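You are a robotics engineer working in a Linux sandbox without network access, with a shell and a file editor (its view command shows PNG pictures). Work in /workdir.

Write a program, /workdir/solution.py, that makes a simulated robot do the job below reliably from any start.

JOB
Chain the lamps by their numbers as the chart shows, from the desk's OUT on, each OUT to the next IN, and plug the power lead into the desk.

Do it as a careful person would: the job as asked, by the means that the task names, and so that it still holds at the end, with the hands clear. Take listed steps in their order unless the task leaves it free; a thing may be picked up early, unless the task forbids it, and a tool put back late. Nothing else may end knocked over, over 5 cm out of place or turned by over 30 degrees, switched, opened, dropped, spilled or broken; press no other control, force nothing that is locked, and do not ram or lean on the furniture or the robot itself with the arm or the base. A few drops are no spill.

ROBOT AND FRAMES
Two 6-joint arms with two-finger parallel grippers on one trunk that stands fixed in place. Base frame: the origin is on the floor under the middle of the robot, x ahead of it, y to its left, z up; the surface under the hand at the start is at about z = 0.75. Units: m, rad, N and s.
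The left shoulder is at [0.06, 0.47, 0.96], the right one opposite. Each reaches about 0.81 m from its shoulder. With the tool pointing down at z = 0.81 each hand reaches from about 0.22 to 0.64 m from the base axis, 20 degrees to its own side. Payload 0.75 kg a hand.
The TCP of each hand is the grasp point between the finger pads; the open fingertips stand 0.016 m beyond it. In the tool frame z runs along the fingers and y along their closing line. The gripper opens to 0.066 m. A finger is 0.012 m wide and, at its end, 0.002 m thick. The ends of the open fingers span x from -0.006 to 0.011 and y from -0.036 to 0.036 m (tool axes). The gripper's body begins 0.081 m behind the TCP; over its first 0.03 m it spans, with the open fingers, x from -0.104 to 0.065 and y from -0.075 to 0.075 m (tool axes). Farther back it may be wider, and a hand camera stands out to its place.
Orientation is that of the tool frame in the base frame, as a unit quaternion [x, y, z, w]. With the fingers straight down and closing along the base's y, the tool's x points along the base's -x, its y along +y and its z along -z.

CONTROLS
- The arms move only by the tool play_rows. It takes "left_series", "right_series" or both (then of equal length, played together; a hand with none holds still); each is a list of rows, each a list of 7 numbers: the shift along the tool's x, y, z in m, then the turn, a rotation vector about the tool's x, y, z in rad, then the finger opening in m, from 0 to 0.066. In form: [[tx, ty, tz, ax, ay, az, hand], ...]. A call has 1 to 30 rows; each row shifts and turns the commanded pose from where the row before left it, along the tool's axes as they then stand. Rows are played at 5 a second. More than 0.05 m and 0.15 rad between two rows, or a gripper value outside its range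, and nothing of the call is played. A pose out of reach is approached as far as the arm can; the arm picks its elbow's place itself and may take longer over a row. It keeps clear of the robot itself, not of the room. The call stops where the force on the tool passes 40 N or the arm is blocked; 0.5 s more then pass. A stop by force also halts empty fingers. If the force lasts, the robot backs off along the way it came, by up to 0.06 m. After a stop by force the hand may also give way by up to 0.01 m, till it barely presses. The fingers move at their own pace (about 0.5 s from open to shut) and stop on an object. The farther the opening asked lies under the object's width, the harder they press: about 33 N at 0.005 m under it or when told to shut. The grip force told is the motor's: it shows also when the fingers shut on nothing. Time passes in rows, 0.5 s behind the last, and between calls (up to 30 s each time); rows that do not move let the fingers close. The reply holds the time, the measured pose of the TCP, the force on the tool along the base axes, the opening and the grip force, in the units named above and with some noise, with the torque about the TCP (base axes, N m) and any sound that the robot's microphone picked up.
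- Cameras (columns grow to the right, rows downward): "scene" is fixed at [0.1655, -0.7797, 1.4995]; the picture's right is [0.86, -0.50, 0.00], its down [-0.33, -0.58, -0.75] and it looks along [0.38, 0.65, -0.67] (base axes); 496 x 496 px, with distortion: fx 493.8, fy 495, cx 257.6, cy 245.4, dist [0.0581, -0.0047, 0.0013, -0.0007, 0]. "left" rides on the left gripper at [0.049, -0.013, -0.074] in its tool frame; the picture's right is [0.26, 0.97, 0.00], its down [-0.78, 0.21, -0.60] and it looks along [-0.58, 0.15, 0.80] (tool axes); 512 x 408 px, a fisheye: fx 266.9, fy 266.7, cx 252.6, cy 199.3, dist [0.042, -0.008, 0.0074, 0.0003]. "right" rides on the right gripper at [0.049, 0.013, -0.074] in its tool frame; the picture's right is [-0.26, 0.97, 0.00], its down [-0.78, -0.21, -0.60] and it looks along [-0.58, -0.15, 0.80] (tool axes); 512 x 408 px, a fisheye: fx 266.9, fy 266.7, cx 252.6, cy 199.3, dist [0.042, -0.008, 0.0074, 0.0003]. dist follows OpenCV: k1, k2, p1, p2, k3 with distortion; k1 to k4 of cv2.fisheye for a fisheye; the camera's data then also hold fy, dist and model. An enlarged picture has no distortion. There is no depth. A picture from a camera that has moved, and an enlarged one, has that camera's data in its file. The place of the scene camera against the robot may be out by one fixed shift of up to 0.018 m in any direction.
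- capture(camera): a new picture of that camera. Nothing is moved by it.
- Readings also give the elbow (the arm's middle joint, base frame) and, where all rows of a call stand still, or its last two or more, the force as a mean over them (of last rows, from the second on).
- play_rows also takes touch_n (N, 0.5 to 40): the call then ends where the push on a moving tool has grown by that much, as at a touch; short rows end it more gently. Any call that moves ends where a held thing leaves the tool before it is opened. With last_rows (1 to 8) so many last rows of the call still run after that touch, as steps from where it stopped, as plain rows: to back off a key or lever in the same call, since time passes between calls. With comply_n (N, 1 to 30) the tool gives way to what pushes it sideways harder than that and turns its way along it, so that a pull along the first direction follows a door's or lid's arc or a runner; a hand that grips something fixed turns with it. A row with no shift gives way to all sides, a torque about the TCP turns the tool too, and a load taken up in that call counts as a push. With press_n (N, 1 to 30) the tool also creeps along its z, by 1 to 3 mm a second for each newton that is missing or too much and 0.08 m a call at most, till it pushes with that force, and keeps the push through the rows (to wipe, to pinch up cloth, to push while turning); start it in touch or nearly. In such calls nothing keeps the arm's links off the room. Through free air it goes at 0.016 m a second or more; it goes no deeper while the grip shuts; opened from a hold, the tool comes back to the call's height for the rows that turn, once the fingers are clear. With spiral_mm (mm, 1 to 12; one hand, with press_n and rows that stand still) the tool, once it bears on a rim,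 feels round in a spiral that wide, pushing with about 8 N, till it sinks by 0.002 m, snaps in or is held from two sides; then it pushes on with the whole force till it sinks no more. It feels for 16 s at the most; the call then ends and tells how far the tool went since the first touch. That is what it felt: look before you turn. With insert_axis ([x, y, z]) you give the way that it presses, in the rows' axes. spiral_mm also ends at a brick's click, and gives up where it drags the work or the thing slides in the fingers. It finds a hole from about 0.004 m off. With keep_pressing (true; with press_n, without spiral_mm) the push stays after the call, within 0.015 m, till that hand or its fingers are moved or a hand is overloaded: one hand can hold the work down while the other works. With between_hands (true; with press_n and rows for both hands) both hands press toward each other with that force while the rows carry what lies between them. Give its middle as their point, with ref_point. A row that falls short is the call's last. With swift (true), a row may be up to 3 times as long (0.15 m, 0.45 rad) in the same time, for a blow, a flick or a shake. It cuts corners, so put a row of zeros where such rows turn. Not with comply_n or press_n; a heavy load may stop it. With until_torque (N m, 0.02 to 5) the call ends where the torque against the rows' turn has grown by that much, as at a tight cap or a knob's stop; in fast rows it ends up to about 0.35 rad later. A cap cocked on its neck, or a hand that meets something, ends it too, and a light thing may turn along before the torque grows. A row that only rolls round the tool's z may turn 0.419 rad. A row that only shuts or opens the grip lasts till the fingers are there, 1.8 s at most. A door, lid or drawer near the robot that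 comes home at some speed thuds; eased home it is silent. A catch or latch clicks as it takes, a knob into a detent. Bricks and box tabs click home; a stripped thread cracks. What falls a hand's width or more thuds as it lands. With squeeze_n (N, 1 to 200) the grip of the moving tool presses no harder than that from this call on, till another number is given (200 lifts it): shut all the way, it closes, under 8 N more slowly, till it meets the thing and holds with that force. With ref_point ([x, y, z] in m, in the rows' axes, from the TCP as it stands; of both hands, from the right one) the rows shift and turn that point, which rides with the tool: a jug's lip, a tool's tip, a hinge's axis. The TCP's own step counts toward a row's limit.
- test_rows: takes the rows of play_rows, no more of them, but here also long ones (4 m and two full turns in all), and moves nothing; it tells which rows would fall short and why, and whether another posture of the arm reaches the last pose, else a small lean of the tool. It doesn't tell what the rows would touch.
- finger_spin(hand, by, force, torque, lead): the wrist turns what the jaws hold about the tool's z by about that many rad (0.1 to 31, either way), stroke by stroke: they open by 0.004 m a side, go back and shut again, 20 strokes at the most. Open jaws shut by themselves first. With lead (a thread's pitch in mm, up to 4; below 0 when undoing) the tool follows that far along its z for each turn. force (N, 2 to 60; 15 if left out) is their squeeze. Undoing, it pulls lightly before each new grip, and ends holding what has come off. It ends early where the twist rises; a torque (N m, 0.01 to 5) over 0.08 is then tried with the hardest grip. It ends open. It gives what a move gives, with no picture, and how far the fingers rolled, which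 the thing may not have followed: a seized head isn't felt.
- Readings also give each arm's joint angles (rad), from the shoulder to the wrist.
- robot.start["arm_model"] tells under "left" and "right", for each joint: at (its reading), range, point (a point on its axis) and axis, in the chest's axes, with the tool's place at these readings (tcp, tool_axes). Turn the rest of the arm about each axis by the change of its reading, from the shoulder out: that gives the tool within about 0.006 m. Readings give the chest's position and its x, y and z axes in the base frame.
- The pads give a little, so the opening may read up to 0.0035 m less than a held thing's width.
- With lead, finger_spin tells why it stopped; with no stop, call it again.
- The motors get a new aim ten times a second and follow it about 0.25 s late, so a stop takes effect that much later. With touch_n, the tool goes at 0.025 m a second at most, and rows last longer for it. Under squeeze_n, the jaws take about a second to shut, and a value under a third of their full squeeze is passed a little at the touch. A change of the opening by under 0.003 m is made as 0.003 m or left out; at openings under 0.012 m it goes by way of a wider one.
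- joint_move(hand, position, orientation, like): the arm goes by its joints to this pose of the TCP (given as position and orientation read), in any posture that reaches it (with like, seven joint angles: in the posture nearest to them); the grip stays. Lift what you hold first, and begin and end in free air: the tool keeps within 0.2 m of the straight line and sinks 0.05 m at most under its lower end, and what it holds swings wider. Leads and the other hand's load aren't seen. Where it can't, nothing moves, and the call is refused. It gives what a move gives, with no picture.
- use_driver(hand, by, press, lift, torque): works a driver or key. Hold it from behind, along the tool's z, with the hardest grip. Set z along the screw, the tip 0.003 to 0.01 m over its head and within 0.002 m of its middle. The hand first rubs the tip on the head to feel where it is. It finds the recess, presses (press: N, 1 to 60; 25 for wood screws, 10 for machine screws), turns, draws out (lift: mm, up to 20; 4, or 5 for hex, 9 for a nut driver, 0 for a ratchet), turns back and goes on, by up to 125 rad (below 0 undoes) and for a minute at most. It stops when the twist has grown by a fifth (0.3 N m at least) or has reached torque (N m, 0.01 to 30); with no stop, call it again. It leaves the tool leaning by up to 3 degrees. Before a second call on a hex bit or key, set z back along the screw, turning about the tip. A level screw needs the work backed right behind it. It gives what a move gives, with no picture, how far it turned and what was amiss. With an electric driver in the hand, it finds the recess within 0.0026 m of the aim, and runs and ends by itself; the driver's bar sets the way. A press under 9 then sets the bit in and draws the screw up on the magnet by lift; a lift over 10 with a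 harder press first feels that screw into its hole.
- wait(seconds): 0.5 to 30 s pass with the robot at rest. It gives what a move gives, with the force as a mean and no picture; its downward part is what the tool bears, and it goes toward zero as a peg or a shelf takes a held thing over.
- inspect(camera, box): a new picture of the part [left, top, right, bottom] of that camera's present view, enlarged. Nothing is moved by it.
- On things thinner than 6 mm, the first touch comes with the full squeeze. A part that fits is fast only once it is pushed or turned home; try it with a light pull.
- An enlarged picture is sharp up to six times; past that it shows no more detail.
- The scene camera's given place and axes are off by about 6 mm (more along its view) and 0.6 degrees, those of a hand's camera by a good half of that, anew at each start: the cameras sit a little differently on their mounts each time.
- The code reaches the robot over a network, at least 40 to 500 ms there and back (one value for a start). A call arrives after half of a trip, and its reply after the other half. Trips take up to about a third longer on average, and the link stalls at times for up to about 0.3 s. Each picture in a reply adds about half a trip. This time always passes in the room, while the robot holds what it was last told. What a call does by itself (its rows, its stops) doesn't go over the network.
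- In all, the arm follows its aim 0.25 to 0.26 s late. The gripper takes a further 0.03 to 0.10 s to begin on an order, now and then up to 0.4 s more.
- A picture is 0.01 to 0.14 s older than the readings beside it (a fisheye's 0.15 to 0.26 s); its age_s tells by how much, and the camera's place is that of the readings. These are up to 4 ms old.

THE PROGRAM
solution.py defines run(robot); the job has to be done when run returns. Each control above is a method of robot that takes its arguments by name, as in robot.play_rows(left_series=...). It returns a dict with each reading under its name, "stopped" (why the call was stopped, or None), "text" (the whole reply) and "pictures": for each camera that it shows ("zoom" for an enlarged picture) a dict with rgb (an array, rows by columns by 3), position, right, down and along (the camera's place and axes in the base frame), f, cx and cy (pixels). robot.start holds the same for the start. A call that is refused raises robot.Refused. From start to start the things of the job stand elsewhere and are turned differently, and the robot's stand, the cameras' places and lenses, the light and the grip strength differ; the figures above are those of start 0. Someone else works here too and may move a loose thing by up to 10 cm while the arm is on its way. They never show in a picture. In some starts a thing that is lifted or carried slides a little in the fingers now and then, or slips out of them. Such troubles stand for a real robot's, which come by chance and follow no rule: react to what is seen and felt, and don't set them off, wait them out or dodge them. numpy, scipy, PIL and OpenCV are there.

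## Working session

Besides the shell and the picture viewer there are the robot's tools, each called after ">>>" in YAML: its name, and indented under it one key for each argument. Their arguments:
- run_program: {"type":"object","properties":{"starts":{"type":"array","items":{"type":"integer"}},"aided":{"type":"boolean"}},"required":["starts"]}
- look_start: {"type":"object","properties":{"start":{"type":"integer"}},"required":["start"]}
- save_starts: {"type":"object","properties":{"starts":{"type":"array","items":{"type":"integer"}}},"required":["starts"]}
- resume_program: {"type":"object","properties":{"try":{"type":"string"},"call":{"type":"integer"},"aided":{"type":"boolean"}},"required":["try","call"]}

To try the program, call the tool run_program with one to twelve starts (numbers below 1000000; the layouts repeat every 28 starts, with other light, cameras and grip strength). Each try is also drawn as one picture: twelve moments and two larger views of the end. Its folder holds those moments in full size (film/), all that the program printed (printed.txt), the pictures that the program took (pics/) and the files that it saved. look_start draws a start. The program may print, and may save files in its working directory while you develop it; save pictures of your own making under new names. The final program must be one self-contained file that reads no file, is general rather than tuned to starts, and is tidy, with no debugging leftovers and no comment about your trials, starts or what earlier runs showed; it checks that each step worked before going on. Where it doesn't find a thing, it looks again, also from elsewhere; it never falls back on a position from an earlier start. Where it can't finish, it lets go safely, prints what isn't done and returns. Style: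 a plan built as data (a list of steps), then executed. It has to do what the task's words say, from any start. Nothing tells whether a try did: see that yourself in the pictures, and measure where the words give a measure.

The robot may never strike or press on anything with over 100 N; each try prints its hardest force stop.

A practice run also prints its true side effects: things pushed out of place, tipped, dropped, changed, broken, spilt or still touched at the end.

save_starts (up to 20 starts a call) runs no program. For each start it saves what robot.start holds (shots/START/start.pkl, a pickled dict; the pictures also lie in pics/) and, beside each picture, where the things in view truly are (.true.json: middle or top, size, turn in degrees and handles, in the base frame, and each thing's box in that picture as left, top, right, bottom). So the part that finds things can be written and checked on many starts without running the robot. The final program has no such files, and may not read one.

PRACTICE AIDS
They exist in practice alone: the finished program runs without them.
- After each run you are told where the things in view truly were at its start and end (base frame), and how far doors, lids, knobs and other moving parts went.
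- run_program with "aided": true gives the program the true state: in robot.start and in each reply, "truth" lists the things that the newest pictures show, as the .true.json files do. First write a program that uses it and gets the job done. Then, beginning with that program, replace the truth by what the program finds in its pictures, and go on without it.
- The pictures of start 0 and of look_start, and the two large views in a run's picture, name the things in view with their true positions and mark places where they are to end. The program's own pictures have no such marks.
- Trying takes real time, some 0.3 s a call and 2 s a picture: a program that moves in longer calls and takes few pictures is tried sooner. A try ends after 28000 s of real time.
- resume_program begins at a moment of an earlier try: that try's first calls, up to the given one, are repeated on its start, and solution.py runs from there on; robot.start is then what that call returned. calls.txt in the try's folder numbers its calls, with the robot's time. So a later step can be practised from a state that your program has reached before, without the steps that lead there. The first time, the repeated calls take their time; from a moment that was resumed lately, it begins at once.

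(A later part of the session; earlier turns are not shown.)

```bash
cd /workdir && cat src/a_base.py src/b_hand.py
```

```text
"""Chain the lamps from the desk's OUT by their numbers, then plug in the power lead.

Everything is found with the hand cameras. Lamps, plugs and fingertips are located by
fitting their known outlines to edges in the pictures. The lamps also serve as the gauge
on which each arm learns how far its true pose lies from its readings.
"""
import time
from contextlib import contextmanager
from copy import copy
from dataclasses import dataclass, field, replace
from itertools import product

import cv2
import numpy as np
from scipy.ndimage import gaussian_filter1d, map_coordinates
from scipy.optimize import linear_sum_assignment
from scipy.spatial.transform import Rotation

MM = 0.001
DEG = np.pi / 180
X, Y, Z = np.eye(3)
BENCH = 0.75
WIDE_OPEN = 66 * MM


class Failure(Exception):
    """A step didn't work; the message says why."""


# ---------------------------------------------------------------- geometry

def turn(vector):
    return cv2.Rodrigues(np.asarray(vector, float))[0]


def frame(position=(0, 0, 0), rotation=np.eye(3)):
    pose = np.eye(4)
    pose[:3, :3], pose[:3, 3] = rotation, position
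    return pose


def motion(six):
    """The pose of a shift and a rotation vector."""
    return frame(six[:3], turn(six[3:]))


def inverse(pose):
    return frame(-pose[:3, :3].T @ pose[:3, 3], pose[:3, :3].T)


def between(first, second):
    """Shift and rotation vector from one pose to another, in the axes of the first."""
    pose = inverse(first) @ second
    return np.r_[pose[:3, 3], Rotation.from_matrix(pose[:3, :3]).as_rotvec()]


def place(pose, points):
    return np.asarray(points) @ pose[:3, :3].T + pose[:3, 3]


def shifted(pose, shift):
    return frame(pose[:3, 3] + shift, pose[:3, :3])


def level(position, yaw=0.0):
    return frame(position, turn(Z * yaw))


def heading(pose):
    return np.arctan2(pose[1, 0], pose[0, 0])


def pointing(position, tilt, yaw=0.0):
    """A tool pose with the fingers down, leaning ahead by tilt, turned about z by yaw."""
    return frame(position, turn(Z * yaw) @ turn(-Y * tilt) @ np.diag([-1.0, 1.0, -1.0]))


def unit_vector(vector):
    return vector / np.linalg.norm(vector, axis=-1, keepdims=True)


def corners(low, high):
    return np.array(list(product(*zip(low, high))))


def lattice(*halves, step=1.0):
    """Points of a grid round the origin; its half sizes and its step are in millimetres."""
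    axes = [np.arange(-half, half + step / 2, step) for half in halves]
    return np.array(list(product(*axes))) * MM


def pierces(eye, points, low, high):
    """Which of the lines from the eye through the points pass through a box."""
    steps = (np.array([low, high])[:, None] - eye) / (points - eye + 1e-12)
    return steps.min(axis=0).max(axis=1) < steps.max(axis=0).min(axis=1)


# ---------------------------------------------------------------- pictures

def sample(image, pixels):
    """Interpolated values of a one-channel image at pixels given as column, row."""
    return map_coordinates(image, [pixels[..., 1], pixels[..., 0]], order=1, mode="nearest")


class View:
    """A picture with the pose of its camera and of the tool that carries it."""

    def __init__(self, picture):
        self.rgb = np.asarray(picture["rgb"], np.float32)
        self.grey = self.rgb.mean(axis=2)
        self.size = np.array(self.grey.shape[::-1])
        self.focal = np.array([picture["f"], picture.get("fy", picture["f"])])
        self.centre = np.array([picture["cx"], picture["cy"]])
        self.fisheye = np.array(picture["dist"]) if picture.get("model") == "fisheye" else None
        axes = np.column_stack([picture[name] for name in ("right", "down", "along")])
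        self.pose = frame(picture["position"], Rotation.from_matrix(axes).as_matrix())
        self.joints = self.tool = self.blocked = None

    @property
    def eye(self):
        return self.pose[:3, 3]

    def project(self, points):
        local = place(inverse(self.pose), points)
        across, depth = local[..., :2], local[..., 2:]
        if self.fisheye is None:
            return across / np.maximum(depth, MM) * self.focal + self.centre
        radius = np.maximum(np.linalg.norm(across, axis=-1, keepdims=True), 1e-9)
        angle = np.arctan2(radius, depth)
        bent = angle * np.polyval(np.r_[self.fisheye[::-1], 1], angle ** 2)
        return across / radius * bent * self.focal + self.centre

    def on_level(self, pixels, height):
        """Where the rays through these pixels meet a level plane."""
        across = (np.asarray(pixels, float) - self.centre) / self.focal
        if self.fisheye is not None:
            across = cv2.fisheye.undistortPoints(across[None], np.eye(3), self.fisheye)[0]
        rays = np.c_[across, np.ones(len(across))] @ self.pose[:3, :3].T
        return self.eye + rays * ((height - self.eye[2]) / np.minimum(rays[:, 2:], -1e-3))

    def shows(self, pixels, border=4):
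        """Which pixels lie in the picture and not behind a finger."""
        inside = np.all((pixels > border) & (pixels < self.size - 1 - border), axis=-1)
        return inside & (sample(self.blocked, pixels) == 0)

    def outline(self, points):
        """Mask of the convex body that has these corners."""
        mask = np.zeros(self.grey.shape, np.uint8)
        pixels = np.clip(self.project(points), -4000, 4000)
        cv2.fillConvexPoly(mask, cv2.convexHull(np.round(pixels).astype(np.int32)), 1)
        return mask


# ---------------------------------------------------------------- fitting outlines to edges
# An outline is an array with one row for each sample: its point, the edge's direction
# there, the direction in which the image's value is to fall, and 1 if any change will do.

def segment(start, end, falling, count, span=0.75):
    start, end = np.asarray(start, float), np.asarray(end, float)
    shares = 0.5 + np.linspace(-span, span, count)[:, None] / 2
    rest = np.r_[unit_vector(end - start), falling, 0]
    return np.c_[start + (end - start) * shares, np.tile(rest, (count, 1))]


def rectangle(centre, first, second, sign=1, count=5):
    """A rectangle with these half sides, bright inside (sign 1) or dark inside (-1)."""
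    sides = ((first, second), (-first, second), (second, first), (-second, first))
    return np.vstack([segment(centre + out - along, centre + out + along,
                              sign * unit_vector(out), count) for out, along in sides])


def edge_normals(view, pose, edges):
    """Pixels of an outline's samples, their normals, and the pixels a millimetre along these."""
    pixels = view.project(place(pose, edges[:, :3]))
    tangent = view.project(place(pose, edges[:, :3] + edges[:, 3:6] * MM)) - pixels
    falling = view.project(place(pose, edges[:, :3] + edges[:, 6:9] * MM)) - pixels
    normals = unit_vector(np.c_[-tangent[:, 1], tangent[:, 0]] + 1e-12)
    scale = np.sum(normals * falling, axis=1)
    return pixels, normals * np.sign(scale)[:, None], np.abs(scale)


def find_edges(view, image, pixels, normals, any_change, reach, least):
    """The steepest fall of the image along each normal, and whether it is a clear one."""
    extent = np.ceil(reach.max()) + 3
    offsets = np.arange(-extent, extent + 0.1, 0.5)
    lines = pixels[:, None] + normals[:, None] * offsets[:, None]

    def falls(layer):
        return -2 * gaussian_filter1d(sample(layer, lines), 1.6, axis=1, order=1)

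    fall = falls(image)
    if any_change.any():
        change = np.linalg.norm([falls(view.rgb[..., layer]) for layer in range(3)], axis=0) / 1.5
        fall[any_change] = change[any_change]
    nearness = 1 - 0.3 * (offsets / reach[:, None]) ** 2
    best = np.where(np.abs(offsets) <= reach[:, None], fall * nearness, -1e3).argmax(axis=1)
    before, peak, after = (fall[np.arange(len(best)), best + step] for step in (-1, 0, 1))
    bend = np.minimum(before - 2 * peak + after, -1e-6)
    found = offsets[best] + 0.5 * np.clip(0.5 * (before - after) / bend, -1, 1)
    clear = (peak > least) & (peak >= before - 0.3) & (peak >= after - 0.3)
    return pixels + normals * found[:, None], clear


def best_shift(view, image, pose, edges, shifts, depth=1.5 * MM, enough=50, toll=0.0):
    """The pose, among some shifted ones, whose outline shows most contrast, and that contrast.

    Each millimetre of shift costs the toll.
    """
    points = place(pose, edges[:, :3])[None] + shifts[:, None]
    across = edges[:, 6:9] @ pose[:3, :3].T * depth
    high, low = view.project(points - across), view.project(points + across)
    contrast = sample(image, high) - sample(image, low)
    if edges[:, 9].any():
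        change = [sample(layer, high) - sample(layer, low) for layer in view.rgb.transpose(2, 0, 1)]
        contrast = np.where(edges[:, 9], np.linalg.norm(change, axis=0) / 1.5, contrast)
    contrast = np.clip(contrast / enough, -1, 1) * (view.shows(high) & view.shows(low))
    scores = contrast.mean(axis=1) - toll * np.linalg.norm(shifts, axis=1) / MM
    return shifted(pose, shifts[scores.argmax()]), scores.max()


@dataclass
class Fit:
    pose: np.ndarray
    edges: np.ndarray
    agreeing: np.ndarray    # which samples lie on an edge
    visible: np.ndarray     # which samples the picture could show
    weights: np.ndarray     # the picture alone asks for weights @ between(pose, x) = target
    target: np.ndarray

    @property
    def share(self):
        return self.agreeing.sum() / max(self.visible.sum(), 1)


def fit_outline(view, image, pose, outline, spread, reaches, prior=None, least=4.0):
    """Refine a pose till outline(pose) lies on the image's edges.

    spread gives the standard deviations round the prior pose, along and about its axes;
    reaches gives, round by round, how many millimetres off an edge is looked for.
    """
    prior = pose if prior is None else prior
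    stiffness = np.diag(1 / np.asarray(spread, float))
    for reach in reaches:
        edges = outline(pose)
        pixels, normals, scale = edge_normals(view, pose, edges)
        visible = view.shows(pixels) & (scale > 0.25)
        window = np.clip(scale * reach, 1.5, 40)
        found, clear = find_edges(view, image, pixels, normals, edges[:, 9] > 0, window, least)
        noise = np.maximum(0.6, 0.2 * scale)
        for _ in range(3):
            points = edges[:, :3]
            pixels = view.project(place(pose, points))
            miss = np.sum((found - pixels) * normals, axis=1)
            slope = np.column_stack([
                np.sum((view.project(place(pose, points + axis * 1e-5)) - pixels) * normals, axis=1)
                for axis in (X, Y, Z)]) / 1e-5
            trust = (visible & clear) / (1 + (miss / (0.4 * window)) ** 2) / noise
            rows = np.c_[slope, np.cross(points, slope)] * trust[:, None]
            change = np.linalg.lstsq(np.vstack([rows, stiffness]),
                                     np.r_[miss * trust, -stiffness @ between(prior, pose)],
                                     rcond=None)[0]
            pose = pose @ motion(change)
    basis, weights = np.linalg.qr(rows)
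    agreeing = visible & clear & (np.abs(miss) < np.maximum(1.0, 0.5 * scale))
    return Fit(pose, edges, agreeing, visible, weights, basis.T @ (miss * trust - rows @ change))


# ---------------------------------------------------------------- a hand and its arm

MOVING_JOINTS = [0, 1, 3, 4, 5, 6]
FINGER_END = 16 * MM
FINGER_SPAN = (-1.1 * MM, 9.2 * MM)     # along the tool's x, at the finger's end
FINGER_TAPER = (-0.19, 0.23, 0.34)      # growth ahead, behind and outward, up from its end
FINGER_SPLAY = 0.1                      # how its inner face draws back, up from its end
GRIPPER_HULL = np.vstack([corners((-23, -75, -111), (23, 75, -81)),        # the fingers' rail
                          corners((-104, -25, -125), (-60, 25, -81)),      # the bracket ahead
                          corners((35, -28, -95), (65, 28, -62))]) * MM    # the camera
# How far a joint's aim may lie from the joint before friction lets it move: middle, half width.
SLACK_MIDDLE = np.array([0.0, -8.0, 3.8, -2.0, -3.0, 0.0]) * 1e-3
SLACK_HALF = np.array([2.5, 14.3, 7.3, 2.5, 3.5, 2.0]) * 1e-3
JOINT_STIFFNESS = np.array([65.0, 250.0, 350.0, 48.0, 150.0, 15.0])     # N m a radian
LONGEST_LAG = 74 * MM       # the arm counts as blocked when its aim leads by more
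OUT_OF_REACH = "out of reach"
SETTLING_TIME = 0.55        # a picture is older than its readings, so the arm must have rested


def finger_outline(opening):
    (ahead, behind), (lead, trail, flare) = FINGER_SPAN, FINGER_TAPER
    parts = []
    for side in (1, -1):
        front = np.array([ahead, side * opening / 2, FINGER_END])
        back = np.array([behind, side * opening / 2, FINGER_END])
        parts += [segment(front, back, -Z, 6, 0.6),
                  segment(front, front + np.array([lead, 0, -1]) * 24 * MM, side * Y, 8),
                  segment(back, back + np.array([trail, side * flare, -1]) * 24 * MM, -X, 8)]
    return np.vstack(parts)


def finger_body(opening, side, length, margin):
    """Corners of a finger's sections from its end up, grown by a margin."""
    (ahead, behind), (lead, trail, flare) = FINGER_SPAN, FINGER_TAPER
    sections = []
    for up in np.linspace(0, length, 6):
        low = (ahead + lead * up - margin, opening / 2 + FINGER_SPLAY * up - margin,
               FINGER_END - up)
        high = (behind + trail * up + margin, opening / 2 + flare * up + margin,
                FINGER_END - up + margin)
        sections.append(corners(low, high) * (1, side, 1))
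    return np.vstack(sections)


class Hand:
    """One arm. Its methods take and give true poses, as far as it has learnt them."""

    def __init__(self, robot, name):
        self.robot, self.name = robot, name
        self.side = 1 if name == "left" else -1
        start, model = robot.start, robot.start["arm_model"][name]
        chest = frame(start["chest position"], np.array(start["chest axes"]).T)
        self.rest = np.array(model["at"])[MOVING_JOINTS]
        self.limits = np.array(model["range"])[MOVING_JOINTS].T
        self.pivots = place(chest, np.array(model["point"])[MOVING_JOINTS])
        self.axes = unit_vector(np.array(model["axis"])[MOVING_JOINTS]) @ chest[:3, :3].T
        axes = Rotation.from_matrix(np.array(model["tool_axes"]).T).as_matrix()
        self.rest_pose = chest @ frame(model["tcp"], axes)
        self.camera_view = View(start["pictures"][name])
        self.given_mount = inverse(self.rest_pose) @ self.camera_view.pose
        self.mount = self.given_mount
        self.errors = np.zeros(15)      # joint offsets, tool offset, shift of the arm's foot
        self.aim = self.rest_pose       # the commanded pose
        self.drift = np.zeros(3)        # what a slow approach has learnt to add to the aim
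        self.opening = WIDE_OPEN
        self.heard_snap = False         # a plug going home
        self.pops = 0                   # plugs coming out
        self.unreached = []             # poses that the arm has fallen short of
        self.note(start)

    # -- kinematics

    def chain(self, joints):
        """The tool's pose as the motors tell it, and its Jacobian."""
        pose, axes, pivots = np.eye(4), [], []
        for axis, pivot, angle in zip(self.axes, self.pivots, joints - self.rest):
            axes.append(pose[:3, :3] @ axis)
            pivots.append(place(pose, pivot))
            rotation = turn(axis * angle)
            pose = pose @ frame(pivot - rotation @ pivot, rotation)
        pose = pose @ self.rest_pose
        return pose, np.vstack([np.cross(axes, pose[:3, 3] - pivots).T, np.transpose(axes)])

    def solve(self, pose, joints):
        """Joint angles near the given ones at which the motors tell this pose."""
        for _ in range(40):
            reached, jacobian = self.chain(joints)
            miss = (between(reached, pose).reshape(2, 3) @ reached[:3, :3].T).ravel()
            if np.abs(miss).max() < 1e-5:
                break
            change = np.linalg.solve(jacobian.T @ jacobian + 1e-5 * np.eye(6), jacobian.T @ miss)
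            joints = joints + change / max(1.0, np.abs(change).max() / 0.3)
        return joints

    def true_pose(self, joints, errors=None):
        errors = self.errors if errors is None else errors
        return shifted(self.chain(joints + errors[:6])[0] @ motion(errors[6:12]), errors[12:])

    def true_joints(self, pose, joints):
        bare = shifted(pose, -self.errors[12:]) @ inverse(motion(self.errors[6:12]))
        return self.solve(bare, joints + self.errors[:6]) - self.errors[:6]

    @property
    def pose(self):
        return self.true_pose(self.joints)

    def posture(self, pose):
        """The joint angles for a pose, with the elbow up and the wrist bent down."""
        ahead, aside = pose[:2, 3] - self.pivots[0, :2]
        swing = -self.side * np.arctan2(aside, ahead)
        return self.true_joints(pose, np.array([swing, 0.3, 1.6, 0.0, 0.8, swing]))

    def halfway(self, start, end):
        """For a wide turn, the pose halfway that keeps the wrist from its stops; else nothing."""
        if np.linalg.norm(between(start, end)[3:]) < 120 * DEG:
            return []
        joints = (self.true_joints(start, self.joints) + self.posture(end)) / 2
        return [frame((start[:3, 3] + end[:3, 3]) / 2, self.true_pose(joints)[:3, :3])]

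    def ease(self, pose):
        """How well the arm works at a pose: 1 freely, 0 stretched or with its wrist straight."""
        joints = self.posture(pose)
        if (np.abs(between(self.true_pose(joints), pose)).max() > MM
                or any(np.abs(between(other, pose)).max() < 0.05 for other in self.unreached)):
            return -1.0
        elbow, roll, bend = joints[2:5]
        return min(1.0, (elbow - 0.4) / 0.7, (bend - 0.1) / 0.2, (1.5 - abs(roll)) / 0.4,
                   self.leeway(joints) / 0.25)

    def leeway(self, joints):
        """How far the nearest joint is from its end."""
        return np.min([joints - self.limits[0], self.limits[1] - joints])

    def drawn(self, way):
        """The tool's pose, shifted by as much of a way as the joints' ends allow."""
        for share in (1, 0.6, 0.3):
            pose = shifted(self.pose, way * share)
            if self.leeway(self.true_joints(pose, self.joints)) > 0.04:
                return pose
        return self.pose

    def note(self, reply):
        """Take in the readings of a reply."""
        rotation = Rotation.from_quat(reply[f"{self.name}_orientation"]).as_matrix()
        self.joints = self.solve(frame(reply[f"{self.name}_position"], rotation),
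                                 np.array(reply[f"{self.name}_joint angles"])[MOVING_JOINTS])
        self.gap = reply[f"{self.name}_finger_gap"]
        self.force = np.array(reply[f"{self.name}_contact_force"])
        self.heard_snap |= "snap" in str(reply.get("heard"))
        self.pops += "pop" in str(reply.get("heard"))

    # -- moving

    def rows_to(self, aims, pace):
        """Rows that lead the aim along straight lines through these poses."""
        rows = []
        for aim in aims:
            whole = between(self.aim, aim)
            count = int(max(1, np.ceil(np.linalg.norm(whole[:3]) / pace),
                            np.ceil(np.linalg.norm(whole[3:]) / 0.12)))
            rows += [[*(turn(-whole[3:] * index / count) @ whole[:3] / count),
                      *(whole[3:] / count), self.opening] for index in range(count)]
            self.aim = aim
        return rows

    def play(self, rows):
        """Play rows; tells why they fell short or were stopped, or None."""
        for first in range(0, len(rows), 30):
            series = [[float(value) for value in row] for row in rows[first:first + 30]]
            reply = self.robot.play_rows(**{f"{self.name}_series": series})
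            self.note(reply)
            if reply["stopped"] or OUT_OF_REACH in reply["text"]:
                self.aim = self.chain(self.joints)[0]
                return reply["stopped"] or OUT_OF_REACH
        return None

    def go(self, rows, goal):
        """Play rows that have to bring the tool to its goal."""
        stopped = self.play(rows)
        if stopped == OUT_OF_REACH:
            self.unreached.append(goal)
        if stopped:
            raise Failure(f"the {self.name} arm didn't arrive ({stopped})")

    @staticmethod
    def lead(goal, start):
        """Joint aims that bring the joints from start to goal against their friction."""
        return goal + SLACK_MIDDLE + SLACK_HALF * np.tanh((goal - start) / 1.2e-3)

    def move(self, *poses, pace=0.04):
        """Go through the poses along straight lines."""
        aims, joints, last = [], self.joints, self.pose
        for pose in poses:
            whole = between(last, pose)
            for share in np.linspace(0.2, 1, 5):
                before, joints = joints, self.true_joints(last @ motion(whole * share), joints)
            aims.append(self.chain(self.lead(joints, before))[0])
            last = pose
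        self.drift = np.zeros(3)
        self.go(self.rows_to(aims, pace), last)

    def aim_for(self, pose, force=None, point=None):
        """The aim at which the tool rests at a pose, pushing with a force at a point."""
        goal = self.true_joints(pose, self.joints)
        if force is None:
            return shifted(self.chain(self.lead(goal, self.joints))[0], self.drift)
        start = self.true_joints(shifted(pose, -0.01 * unit_vector(force)), goal)
        torques = self.chain(goal)[1].T @ np.r_[force, np.cross(point - pose[:3, 3], force)]
        aims = self.lead(goal, start) + torques / JOINT_STIFFNESS
        return shifted(self.chain(aims)[0], self.drift)

    def glide(self, pose, learn=0.0):
        """A slow, short step; a share of what it misses by is added to the next ones."""
        self.go(self.rows_to([self.aim_for(pose)], 6 * MM), pose)
        self.drift = self.drift + learn * np.clip(pose[:3, 3] - self.pose[:3, 3], -8 * MM, 8 * MM)

    def press(self, pose, contact, force):
        """Push along a contact's x, and partly sideways if the aim would lead too far."""
        for share in np.arange(0, 0.71, 0.05):
            push = force * (contact[:3, 0] - share * self.side * contact[:3, 1])
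            aim = self.aim_for(pose, push, contact[:3, 3])
            if np.linalg.norm(between(self.chain(self.joints)[0], aim)[:3]) < LONGEST_LAG:
                break
        return self.play(self.rows_to([aim], 6 * MM))

    def relax(self):
        """Stop pushing, without moving."""
        self.play(self.rows_to([self.chain(self.joints + SLACK_MIDDLE)[0]], 10 * MM))

    def grip(self, opening):
        self.opening = opening
        self.play([[0, 0, 0, 0, 0, 0, opening]])

    # -- seeing

    def look(self, point=None, half=110):
        """A whole picture, or an enlarged one of the part round a point."""
        time.sleep(SETTLING_TIME)
        if point is None:
            view = View(self.robot.capture(camera=self.name)["pictures"][self.name])
        else:
            self.camera_view.pose = self.pose @ self.mount
            middle = np.clip(self.camera_view.project(point), half, self.camera_view.size - half)
            box = [int(value) for value in (*(middle - half), *(middle + half))]
            view = View(self.robot.inspect(camera=self.name, box=box)["pictures"]["zoom"])
        self.joints = view.joints = self.solve(view.pose @ inverse(self.given_mount), self.joints)
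        self.locate(view)
        view.blocked = self.finger_mask(view, 1) | self.finger_mask(view, -1)
        return view

    def finger_mask(self, view, side):
        return view.outline(place(view.tool, finger_body(self.gap, side, 70 * MM, 0.7 * MM)))

    def locate(self, view):
        view.tool = self.true_pose(view.joints)
        view.pose = view.tool @ self.mount

    def find_fingers(self):
        """Measure where the camera truly sits against the fingers; tells whether it worked."""
        view = self.look(place(self.pose, (4 * MM, 0, 8 * MM)), half=135)
        view.blocked[:] = 0
        image, edges = 1.5 * np.minimum(view.rgb.max(axis=2), 110), finger_outline(self.gap)
        shifts = lattice(8, 8, 12) @ view.tool[:3, :3].T
        rough = best_shift(view, image, view.tool, edges, shifts, depth=MM)[0]
        fit = fit_outline(view, image, rough, lambda _: edges, [3 * MM] * 3 + [0.2 * DEG] * 3,
                          (1.5, 1, 0.6), prior=view.tool)
        if fit.share > 0.7:
            self.mount = inverse(fit.pose) @ view.pose
        return fit.share > 0.7
```

```bash
cd /workdir && cat src/f_job.py
```

```text
# ---------------------------------------------------------------- the job

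# Tilts and skews of a grasp, the most wanted first.
DOCKING_TILTS = np.array([18, 22, 26, 30, 35]) * DEG
CARRYING_TILTS = np.array([18, 8, 0, 26, 35]) * DEG
SKEWS = np.array([0, 22, -22]) * DEG
TRAVEL_HEIGHT = 0.82
LAYING_DEPTH = 0.235    # how far before the row plugs are laid down, clear of the bench's edge
CORD_REACH = 0.27       # how far apart the cord lets its plugs lie without a pull
DRAW_BACK = 40 * MM     # takes a plug from under a cord
TIPPING_ROLL = 54 * DEG
SLIDING_PUSHES = (2, 5, 8, 11, 13, 15, *[17] * 10)
FLUSH = 3 * MM          # how far a plug that has clicked may seem to stand out
ATTEMPTS = 14
MOST_MENDS = 3


@dataclass(eq=False)
class Step:
    """Put a plug into a socket."""
    title: str
    socket: Socket
    plug: Plug              # as it was last seen
    twin: "Step" = None     # the step for the lead's other plug

    @property
    def colour(self):
        return self.plug.colour

    def hindrance(self, later, poses, margin=0.0):
        """How far a later step's plug, at these poses, is in the way of this step's lead.

        It must keep out of the lanes before both sockets. Unless its own socket lies between
        them, it must also keep out of the cord's arch, which it would hook when carried out.
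        """
        sockets = [step.socket for step in (self, self.twin) if step not in (None, later)]
        ends = np.array([socket.pose[:2, 3] for socket in sockets])
        half = np.ptp(ends[:, 1]) / 2
        depths = [socket.intrusion(poses, margin) for socket in sockets]
        if half and abs(later.socket.pose[1, 3] - ends[:, 1].mean()) > half:
            ahead, aside = ((poses @ np.r_[BODY.mean(axis=0), 1])[..., :2] - ends.mean(axis=0)).T
            arch = 0.05 + 0.11 * np.sqrt(np.maximum(1 - (aside / half) ** 2, 0))
            depths.append(np.minimum(arch + ahead, half - np.abs(aside)) + margin)
        return np.max(depths, axis=0)

    def crossing(self, target, twin_pose):
        """How far the cord reaches over the lead's other plug when this one is at a place."""
        anchor = self.plug.anchor
        side = np.sign(self.socket.pose[1, 3] - self.twin.socket.pose[1, 3])
        ends = place(twin_pose, np.outer((LEAD_TIP[1, 0], BODY[0, 0]), X))
        return np.max((ends - anchor) @ unit_vector(np.cross(Z, target - anchor)) * side)


def easiest(options, ease):
    """The first option that is easy, or else the least hard one, with its ease."""
    best = (None, -np.inf)
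    for option in options:
        value = ease(option)
        if value > best[1]:
            best = (option, value)
        if value >= 1:
            break
    return best


class Job:
    def __init__(self, robot):
        self.hands = [Hand(robot, "left"), Hand(robot, "right")]
        self.rig = Rig(self.hands)
        self.working = None     # the hand that is over the bench
        self.plan = []
        self.mends = 0          # how many of the pops that were heard have been seen to

    @property
    def waiting(self):
        """The steps that are still to be done, in their order."""
        return list(dict.fromkeys(step for step in self.plan if not step.socket.lead))

    # -- getting about

    def travel(self, hand, pose, pace=0.04):
        """Go to a pose, clear of all that lies on the bench, with the other hand out of the way."""
        if self.working not in (None, hand):
            self.park(self.working)
        self.working = hand
        start, end = (shifted(at, Z * max(TRAVEL_HEIGHT - at[2, 3], 0)) for at in (hand.pose, pose))
        rise, descent = ([way] if low[2, 3] < TRAVEL_HEIGHT else []
                         for way, low in ((start, hand.pose), (pose, pose)))
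        hand.move(*rise, *hand.halfway(start, end), end, *descent, pace=pace)

    def park(self, hand):
        self.working = None
        self.travel(hand, pointing((0.30, 0.40 * hand.side, 1.0), 0))
        self.working = None

    def hand_at(self, y):
        return self.hands[0] if y > 0 else self.hands[1]

    def view_from(self, hand, position, tilt, *part):
        """A picture from about this place, as far as the arm takes it with ease."""
        options = [pointing(position + Y * hand.side * aside, tilt + lean * DEG)
                   for aside in (0, 0.04, 0.08, 0.12) for lean in (0, -10, 10, -20)]
        hand.opening = WIDE_OPEN
        self.travel(hand, easiest(options, lambda pose: hand.ease(pose) + 0.3)[0])
        return hand.look(*part)

    # -- finding the lamps and the desk

    def find_fingers(self, hand):
        for x, y in ((0.27, 0.16), (0.25, 0.30), (0.30, 0.08), (0.22, 0.22)):
            self.travel(hand, pointing((x, y * hand.side, 0.95), 0))
            if hand.find_fingers():
                return
        raise Failure(f"the {hand.name} camera doesn't show its fingers")

    def find_row(self, hand):
        """About how far ahead the lamps' fronts stand."""
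        if self.rig.units:
            return self.rig.front
        for x, y in ((0.36, 0.12), (0.36, 0.32), (0.42, 0.10), (0.30, 0.10)):
            view = self.view_from(hand, np.array([x, y * hand.side, 1.02]), 30 * DEG)
            labels = label_places(view)
            if labels:
                return np.median(labels, axis=0)[0] - LABEL_CENTRE[0]
        raise Failure("no lamp is seen")

    def scan_row(self, hand, back, height, first):
        """Pass along the hand's half of the row till nothing more is to be found there."""
        front = self.find_row(hand)
        for y in hand.side * np.arange(first, 0.62, 0.11):
            view = self.view_from(hand, np.array([front - back, y, height]), 30 * DEG)
            self.rig.sight_lamps(hand, view)
            if self.rig.lamps and not self.rig.desk:
                self.rig.sight_desk(hand, view)
            outermost = max((unit.pose[1, 3] * hand.side for unit in self.rig.units), default=0)
            if y * hand.side > outermost + (0.05 if self.rig.desk else 0.2):
                break

    def survey(self):
        for hand in self.hands:
            self.park(hand)
        for back, height, first in ((0.07, 0.89, 0.03), (0.085, 0.90, 0.08), (0.055, 0.91, 0.05)):
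            for hand in self.hands:
                if hand.mount is hand.given_mount:
                    self.find_fingers(hand)
                self.scan_row(hand, back, height, first)
            if len(self.rig.lamps) == LAMP_COUNT and self.rig.desk:
                return
        desk = "the desk" if self.rig.desk else "no desk"
        raise Failure(f"{len(self.rig.lamps)} lamps and {desk} are seen")

    def sweep(self, count):
        """The y's from which the bench before the whole row is overlooked."""
        ys = [socket.pose[1, 3] for socket in self.rig.sockets]
        return np.linspace(min(ys) + 0.02, max(ys) + 0.02, count)

    def calibrate(self):
        """See the row once more, with the arms about as they are when they take plugs."""
        for y in self.sweep(6):
            hand = self.hand_at(y)
            view = self.view_from(hand, np.array([self.rig.front - 0.11, y, 0.92]), 0)
            self.rig.sight_again(hand, view)
        self.rig.note_gaps()

    def look_at(self, socket, aside):
        """A near picture of a socket and the rest of its unit."""
        hand = self.hand_at(socket.pose[1, 3])
        options = [pointing(place(socket.pose, (-back, aside, 0.06 + abs(aside))), tilt)
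                   for back in (0.02, 0.04) for tilt in DOCKING_TILTS]
        hand.opening = WIDE_OPEN
        self.travel(hand, easiest(options, lambda pose: hand.ease(pose) + 0.4)[0])
        return hand.look(place(socket.pose, (0, -socket.offset / 2, 5 * MM)), half=110)

    def find_unit(self, socket):
        """Find a socket's unit anew, from afar first: it may have got forward, or off an end."""
        x, y = socket.unit.pose[:2, 3]
        ys = [unit.pose[1, 3] for unit in self.rig.units]
        for aside in [0] + [0.07] * int(y == max(ys)) + [-0.07] * int(y == min(ys)):
            view = self.view_from(self.hand_at(y), np.array([x - 0.13, y + aside, 0.93]), 20 * DEG)
            if any(socket.unit.follow(view, (-out, aside, 0)) is not None for out in (0, 0.06)):
                break
        socket.unit.follow(self.look_at(socket, 0))

    # -- finding plugs

    def overlook(self, x, y, height=1.0):
        """The map of the bench round a place."""
        front = self.rig.front_at(y)
        middle = np.array([min(x, front - 0.105), y, BENCH])
        view = self.view_from(self.hand_at(y), np.array([middle[0] - 0.055, y, height]), 8 * DEG,
                              middle, 120)
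        for socket in self.rig.sockets:
            if socket.lead:
                Plug(socket.lead, socket.pose).hide(view)
        return Overview(view, front)

    def find_leads(self):
        """Each lead as its left and its right plug, seen from the bend of its cord."""
        found = {colour: [] for colour in LEAD_COLOURS}
        for back, count, enough in ((0.10, 5, 2), (0.21, 5, 1), (0.13, 8, 1)):
            for y in self.sweep(count)[::-1]:
                overview = self.overlook(self.rig.front - back, y)
                for colour, known in found.items():
                    clear = [plug for plug in overview.plugs(colour) if plug.quality > 0.6]
                    found[colour] = distinct(known + clear)[:2]
            if all(len(plugs) >= enough for plugs in found.values()):
                return [self.left_and_right(plugs) for plugs in found.values()]
        missing = [colour for colour, plugs in found.items() if not plugs]
        raise Failure(f"no {' or '.join(missing)} lead is seen")

    @staticmethod
    def left_and_right(plugs):
        """A lead's plugs in the order that leaves its cord uncrossed; from one, a guess at both."""
        leftward = unit_vector(sum(plug.lying[:3, 1] for plug in plugs) + 0.5 * Y)
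        if len(plugs) == 1:
            return [Plug(plugs[0].colour, shifted(plugs[0].pose, side * leftward * 28 * MM))
                    for side in (1, -1)]
        return sorted(plugs, key=lambda plug: -leftward @ plug.middle)

    def identify(self, plugs):
        """Give plugs of one colour to the steps whose plugs lay nearest; tells which these are."""
        steps = [step for step in self.waiting if plugs and step.colour == plugs[0].colour]
        apart = [[np.sum((step.plug.middle - plug.middle) ** 2) for plug in plugs]
                 for step in steps]
        pairs = list(zip(*linear_sum_assignment(apart))) if steps else []
        for row, column in pairs:
            steps[row].plug = plugs[column]
        return [steps[row] for row, _ in pairs]

    def find_plug(self, step, overview):
        """Find a step's plug anew, from farther and farther round; or else the lead's other one."""
        wanted = sum(other.colour == step.colour for other in self.waiting)
        x, y = np.mean([other.plug.middle[:2] for other in self.waiting
                        if other.colour == step.colour], axis=0)
        places = [(x, y), step.plug.middle[:2]]
        places += [(x - 0.06, y + aside, 0.96) for aside in (0.07, -0.07)]
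        places += [(self.rig.front - back, along) for back in (0.10, 0.21)
                   for along in sorted(self.sweep(5), key=lambda along: abs(along - y))]
        found = [plug for plug in overview.plugs(step.colour)
                 if abs(plug.middle[1] - overview.view.eye[1]) < 0.1]
        for index, position in enumerate(places):
            clear = sum(plug.quality > 0.65 for plug in found)
            if clear >= wanted or (found and index >= (4 if clear else 9)):
                break
            found = distinct(found + self.overlook(*position).plugs(step.colour))
        if not found:
            raise Failure(f"no loose {step.colour} plug is seen")
        if step not in self.identify(found[:wanted]):
            step.plug, step.twin.plug = step.twin.plug, step.plug

    # -- choosing how to take a plug and where to put it

    def grasp_ease(self, grasp, plug_pose):
        tool = plug_pose @ grasp.pose
        if self.rig.clearance(tool, grasp.opening) < 2 * MM:
            return -1.0
        return grasp.hand.ease(tool) + 0.3

    def taking_ease(self, plug):
        """Tells of a grasp how well it takes a plug, and draws it from under a plugged cord."""
        plugged = {socket.lead for socket in self.rig.sockets} & set(LEAD_COLOURS)
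        drawn = [plug.lying @ frame(-X * DRAW_BACK)] if plug.is_crossed(plugged) else []
        return lambda grasp: min([self.grasp_ease(grasp, plug.lying)]
                                 + [max(self.grasp_ease(grasp, pose), 0.3) for pose in drawn])

    @staticmethod
    def dock_ease(grasp, socket):
        return min(grasp.hand.ease(socket.pose @ frame(-X * back) @ grasp.shut.pose)
                   for back in (0, STAND_OFF + 10 * MM))

    def best_docker(self, socket):
        return easiest((Grasp(*way) for way in product(self.hands, DOCKING_TILTS)),
                       lambda grasp: self.dock_ease(grasp, socket))[0]

    def grasps(self, plug, attempt, tilts, skews):
        """The ways to take a plug, with the fingers where least lies in their way."""
        overview = plug.overview
        clutter = overview.clutter(plug)

        def in_the_way(along, half):
            zone = lattice(9, half, 0, step=1.5) + X * (along - 2 * MM)
            return overview.at(clutter, place(plug.lying, zone)).mean()

        along, crossed = Grasp.along, plug.is_crossed(LEAD_COLOURS)
        snug = crossed or in_the_way(along, 24) > 0.03 or attempt % 4 == 3
        if snug:
            alongs = np.roll((-24, -17) if crossed else (-17, -24, -10), -(attempt // 2)) * MM
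            along = min(alongs, key=lambda at: in_the_way(at, 12) - 0.03 * (at == alongs[0]))
        return [Grasp(hand, tilt, skew, along, snug)
                for skew in skews for hand in self.hands for tilt in tilts]

    def docking_grasp(self, plug, socket, attempt):
        """A grasp that takes the plug from where it lies right into the socket, or None."""
        grasps, taking = self.grasps(plug, attempt, DOCKING_TILTS, SKEWS), self.taking_ease(plug)
        docking = {grasp: self.dock_ease(grasp, socket) for grasp in grasps if not grasp.skew}
        grasp, ease = easiest(
            grasps, lambda grasp: min(docking[grasp.shut], taking(grasp)) - 0.3 * abs(grasp.skew))
        return grasp if ease > min(0.6 - 0.04 * attempt, max(docking.values()) - 0.2) else None

    def carrying_grasp(self, plug, attempt):
        """Any grasp that takes the plug from where it lies, or None."""
        grasps = self.grasps(plug, attempt, CARRYING_TILTS, (*SKEWS, np.pi))
        narrow = [replace(grasp, along=along * MM, snug=True)
                  for along in (-17, -24, -10, -29) for grasp in grasps]
        for options in (grasps, narrow):
            grasp, ease = easiest(options, self.taking_ease(plug))
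            if ease >= 0.3:
< truncated lines 309-325 >
...                         self.rig.front_at(points[..., 1]) - 30 * MM - points[..., 0])
        cost = (np.linalg.norm(middles - plug.middle, axis=1) + 0.03 * np.abs(yaws)
                + 0.3 * np.abs(middles[:, 1] - step.socket.pose[1, 3])
                + 400 * np.mean(np.maximum(24 * MM - room, 0) ** 2, axis=1)
                + 0.05 * (1 - overview.at(overview.shown, points).mean(axis=1))
                + 12 * sum(socket.intrusion(spots) for socket in self.rig.sockets if socket.lead))
        waiting = self.waiting
        earlier = {other.colour: other for other in waiting[:waiting.index(step)]}
        for index, other in enumerate(earlier.values()):
            cost += (3 if index else 12) * other.hindrance(step, spots, 8 * MM)
        if step.twin and step.twin.socket.lead:
            root = place(step.twin.socket.pose, BODY[0] * X)
            pull = np.maximum(np.linalg.norm(points[:, -1] - root, axis=1) - CORD_REACH, 0)
            slack = pull < pull.min() + 20 * MM
            spots, cost = spots[slack], (cost + 12 * pull)[slack]
        rolled = frame(Z * 13 * MM, turn(X * roll)) if roll else np.eye(4)
        return easiest((spots[index] @ rolled for index in np.argsort(cost)), ease)

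    # -- taking and putting down

    def take(self, grasp, plug):
        """Shut the fingers on a plug, leading them by pictures."""
        hand = grasp.hand
        hand.opening = grasp.opening
        self.travel(hand, shifted(plug.lying @ frame(-X * 12 * MM), Z * 30 * MM) @ grasp.pose)
        if not plug.follow(hand.look(plug.middle, half=100), 12, 28):
            raise Failure(f"the {plug.colour} plug isn't where it was seen")
        for height, learn in ((20, 0.9), (12, 0.6), (0, 0)):
            hand.glide(shifted(plug.lying @ grasp.pose, Z * height * MM), learn)
        view = hand.look(plug.middle, half=90)
        if not plug.follow(view, 5):
            raise Failure(f"the {plug.colour} plug isn't between the fingers")
        hand.grip(0.0)
        return Hold(grasp, plug, view)

    def lift(self, hold):
        """Lift a plug a little, drawing it from under what may lie over it."""
        hand, plug = hold.hand, hold.plug
        backward, tip = -plug.lying[:3, 0], place(plug.pose, plug.tip[1] * X)
        near_row = np.clip(tip[0] - self.rig.front_at(tip[1]) + 50 * MM, 0, 35 * MM)
        from_under = (15 * MM if hold.hemmed_in else DRAW_BACK) * hold.covered
        drawn = hand.drawn(backward * max(-backward[0] * near_row, from_under))
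        hand.move(shifted(drawn, Z * 4 * MM), shifted(drawn, Z * 22 * MM), pace=0.015)
        hold.check()
        if hold.by_its_sides:
            hold.look()
        if hold.covered:
            hand.move(hand.drawn(backward * 30 * MM), pace=0.015)
            hold.look()

    @contextmanager
    def picked_up(self, grasp, plug):
        """Gives the hold on a lifted plug; if what follows fails, the plug is laid back."""
        hold, hand = self.take(grasp, plug), grasp.hand
        try:
            self.lift(hold)
            yield hold
        except Failure:
            if hand.opening == 0 and hand.gap > 5 * MM:
                hand.glide(shifted(hand.pose, -X * 20 * MM))
                self.carry(hold, shifted(hold.taken_at, Z * 20 * MM))
                hand.glide(shifted(hold.taken_at, Z * 3 * MM))
            raise

    def let_go(self, hand):
        """Open the fingers without a jerk and take them up and back."""
        hand.relax()
        hand.grip(max(26 * MM, hand.opening))
        hand.move(shifted(hand.pose, (-8 * MM, 0, 40 * MM)), pace=0.015)

    def carry(self, hold, tool):
        """Go to a pose; a plug that has a cord over it is kept low, so as not to hoist that."""
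        if np.linalg.norm(tool[:2, 3] - hold.hand.pose[:2, 3]) < 60 * MM and hold.covered:
            hold.hand.move(tool, pace=0.015)
        else:
            self.travel(hold.hand, tool, pace=0.025)

    def put_down(self, hold, spot):
        self.carry(hold, hold.tool_for(shifted(spot, Z * 18 * MM)))
        for height, learn in ((7, 0.8), (1, 0)):
            hold.hand.glide(hold.tool_for(shifted(spot, Z * height * MM)), learn)
        self.let_go(hold.hand)
        hold.plug.pose = spot

    def lay_free(self, step, hold, plug):
        """Put a plug that is covered or didn't lie flat down nearby, free and flat."""
        rolls, least = ((TIPPING_ROLL, -TIPPING_ROLL), 0) if hold.on_its_side else ((0,), 35 * MM)

        def ease(spot):
            far_enough = np.linalg.norm(spot[:2, 3] - plug.pose[:2, 3]) >= least
            return self.grasp_ease(hold.grasp, spot) + 0.3 if far_enough else -1

        spots = [self.free_spot(step, plug, ease, roll) for roll in rolls]
        self.put_down(hold, max(spots, key=lambda found: min(found[1], 1) - np.linalg.norm(
            found[0][:3, 3] - plug.middle))[0])

    def set_aside(self, step, attempt, onward=lambda spot: 1):
        """Move a step's plug to a free place at which onward(place) is good."""
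        plug, grasp = step.plug, self.carrying_grasp(step.plug, attempt)
        if not grasp:
            raise Failure(f"the {plug.colour} plug is out of reach")

        def ease_at(spot):
            there = onward(spot)
            return there if there < 0.3 else min(there, self.grasp_ease(grasp.shut, spot) + 0.3)

        spot, ease = self.free_spot(step, plug, ease_at)
        if ease < 0.3:
            raise Failure(f"there is no place for the {plug.colour} plug")
        with self.picked_up(grasp, plug) as hold:
            self.put_down(hold, spot)

    def make_way(self, step, target, attempt):
        """Move the lead's other plug on if this one would pass over it; tells whether it did.

        A cord that gets crossed draws into a loop, which leaves it too short.
        """
        twin = step.twin
        if twin not in self.waiting or not twin.plug.overview:
            return False
        now, then = (step.crossing(at, twin.plug.lying) for at in (step.plug.middle, target))
        if now > 0 or then < 5 * MM:
            return False
        self.set_aside(twin, attempt,
                       lambda spot: 1 if step.crossing(target, spot) < -30 * MM else -1)
        return True

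    # -- one step

    def slide_back(self, socket):
        """Slide a socket's unit against the rail by its middle; a plug's push would turn it."""
        face = level(socket.unit.pose[:3, 3] + Z * (SOCKET_HEIGHT + 6 * MM), self.rig.yaw)
        ways = (Grasp(*way, along=-4.6 * MM) for way in product(self.hands, DOCKING_TILTS[2:]))
        grasp = easiest(ways, lambda way: min(way.hand.ease(face @ frame(X * ahead) @ way.pose)
                                              for ahead in (-25 * MM, 15 * MM)))[0]
        hand, depth = grasp.hand, -2 * MM
        hand.opening = 12 * MM
        self.travel(hand, face @ frame(-X * 25 * MM) @ grasp.pose)
        for back, learn in ((14, 0.9), (7, 0.6), (2, 0)):
            hand.glide(face @ frame(-X * back * MM) @ grasp.pose, learn)
        for force in SLIDING_PUSHES:
            contact = face @ frame(X * (depth + 2 * MM))
            stopped = hand.press(contact @ grasp.pose, contact, force)
            before, depth = depth, between(face, hand.pose @ inverse(grasp.pose))[0]
            if stopped or (force == SLIDING_PUSHES[-1] and depth < before + MM):
                break
        hand.relax()
        hand.move(shifted(hand.pose, (-15 * MM, 0, 10 * MM)), pace=0.015)
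        socket.unit.pose = level(socket.unit.pose[:3, 3] + X * max(depth - 2 * MM, 0), self.rig.yaw)
        socket.unit.backed = socket.unit.follow(self.look_at(socket, 0)) is not None

    def in_the_way(self, step, overview):
        """A later step whose plug, as a map shows it, is in the way of this step's lead."""
        for colour in dict.fromkeys(later.colour for later in self.waiting):
            plugs = [plug for plug in overview.plugs(colour) if plug.quality > 0.6]
            for later in self.identify(plugs[:2]) if colour != step.colour else ():
                if step.hindrance(later, later.plug.lying) > 3 * MM:
                    return later
        return None

    def connect(self, step, attempt):
        """One round of a step: it clears the way, brings the plug within reach or plugs it in."""
        socket, clearing = step.socket, attempt < 6
        if not socket.unit.backed:
            self.slide_back(socket)
        suspects = [later.plug.middle for later in self.waiting if later.colour != step.colour
                    and clearing and step.hindrance(later, later.plug.lying) > 3 * MM]
        for position in (*suspects, socket.pose[:3, 3]):
            overview = self.overlook(*position[:2])
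            later = clearing and self.in_the_way(step, overview)
            if later and self.carrying_grasp(later.plug, attempt):
                spot = self.free_spot(later, later.plug, lambda _: 1)[0]
                return self.make_way(later, spot[:3, 3], attempt) or self.set_aside(later, attempt)
        self.find_plug(step, overview)
        if (step.twin in self.waiting and step.twin.plug.overview
                and (attempt == 10 or not self.carrying_grasp(step.plug, attempt))):
            step.plug, step.twin.plug = step.twin.plug, step.plug
        if clearing and self.make_way(step, place(socket.pose, -X * 45 * MM), attempt):
            return None
        plug = copy(step.plug)
        grasp = self.docking_grasp(plug, socket, attempt)
        if not grasp:
            docker = self.best_docker(socket)
            return self.set_aside(step, attempt, lambda spot: self.grasp_ease(docker, spot))
        with self.picked_up(grasp, step.plug) as hold:
            if hold.covered or not hold.by_its_sides:
                return self.lay_free(step, hold, plug)
            docking = Docking(hold, socket)
            self.travel(hold.hand, docking.approach(-STAND_OFF - 15 * MM, (0, 10 * MM)), pace=0.025)
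            docking.enter()
        socket.lead, socket.grasp = plug.colour, Grasp(grasp.hand, grasp.tilt)
        socket.unit.backed = socket.clicked = docking.push_home()
        return self.let_go(hold.hand)

    def is_home(self, step):
        """Whether the step's plug sits right in its socket; one that stands out is pushed again."""
        socket, standing_out = step.socket, []
        for aside in (0, -socket.offset / 2, socket.offset / 2):
            view, plug = self.look_at(socket, aside), Plug(step.colour, socket.pose)
            seen, rest = plug.follow(view, 10, loose=False), copy(view)
            if seen:
                plug.hide(rest)
            unit_pose = socket.unit.follow(rest)
            if unit_pose is None:
                self.find_unit(socket)
            elif socket.looks_empty(rest):
                socket.lead = None
                return False
            elif seen:
                gap = plug.standing_out(view, unit_pose @ frame(socket.centre))
                if gap < (FLUSH if socket.clicked else MM):
                    return True
                standing_out.append((gap, plug))
        if socket.clicked and len(standing_out) < 2:
            print(f"{step.title}: the plug has clicked, but isn't seen clearly")
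            return True
        if not standing_out:
            socket.lead = None
            return False
        gap, plug = min(standing_out, key=lambda entry: entry[0])
        docking = Docking(self.take(socket.grasp, plug), socket)
        docking.observe(with_tip=False)
        socket.clicked = docking.push_home() or (socket.clicked and gap < FLUSH + MM)
        self.let_go(docking.hand)
        return socket.clicked

    def mend(self):
        """After the pop of a plug coming out, go over the steps that were done."""
        if self.mends < min(sum(hand.pops for hand in self.hands), MOST_MENDS):
            self.mends += 1
            for unit in self.rig.units:
                unit.doubted = True
            for step in [step for step in dict.fromkeys(self.plan) if step.socket.lead]:
                self.carry_out(step)

    def carry_out(self, step):
        for attempt in range(ATTEMPTS):
            try:
                self.mend()
                if step.socket.unit.doubted:
                    self.find_unit(step.socket)
                if not step.socket.lead:
                    self.connect(step, attempt)
                if step.socket.lead and self.is_home(step):
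                    return
            except Failure as failure:
                print(f"{step.title}: {failure}")
                step.socket.unit.doubted = True
                if self.working:
                    self.let_go(self.working)
        raise Failure(f"{step.title} couldn't be plugged")

    def make_plan(self, leads):
        """The steps in the chart's order, each link with the lead that lies nearest to it."""
        desk = self.rig.desk
        chain = [("the desk's OUT", next(socket for socket in desk.sockets if not socket.round))]
        for number, lamp in enumerate(self.rig.numbered_lamps(), 1):
            inlet, outlet = (lamp.sockets[index] for index in np.argsort(lamp.lettering))
            chain += [(f"lamp {number}'s IN", inlet), (f"lamp {number}'s OUT", outlet)]
        links = list(zip(chain[0::2], chain[1::2]))
        ends = np.array([[socket.pose[1, 3] for _, socket in link] for link in links])
        lying = np.array([[plug.middle[1] for plug in lead] for lead in leads])
        nearest = linear_sum_assignment((ends.mean(axis=1)[:, None] - lying.mean(axis=1)) ** 2)[1]
        steps = []
        for link, (start, end), index in zip(links, ends, nearest):
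            plugs = leads[index] if start > end else leads[index][::-1]
            first, second = (Step(*named, plug) for named, plug in zip(link, plugs))
            first.twin, second.twin = second, first
            steps += [first, second]
        socket = next(socket for socket in desk.sockets if socket.round)
        power = Step("the desk's power socket", socket,
                     Plug(POWER, socket.pose @ frame((-0.1, 0.05, 0))))
        # A step that is already done is only checked: so the chain is gone over before the power,
        # and the plug beside the power's once more after it.
        return steps + steps[::-1] + [power, steps[0]]


def run(robot):
    job = Job(robot)
    try:
        job.survey()
        job.calibrate()
        job.plan = job.make_plan(job.find_leads())
        for step in job.plan:
            job.carry_out(step)
    except Exception as failure:    # whatever ends the job, the hands are to let go and clear off
        undone = ", ".join(step.title for step in job.waiting) if job.plan else "any socket"
        print(f"Stopped: {failure}. Not plugged: {undone}.")
    for hand in job.hands:
        try:
            if hand.opening == 0:
                job.let_go(hand)
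            job.park(hand)
        except (Failure, robot.Refused) as failure:
            print(f"The {hand.name} hand isn't parked: {failure}.")
```

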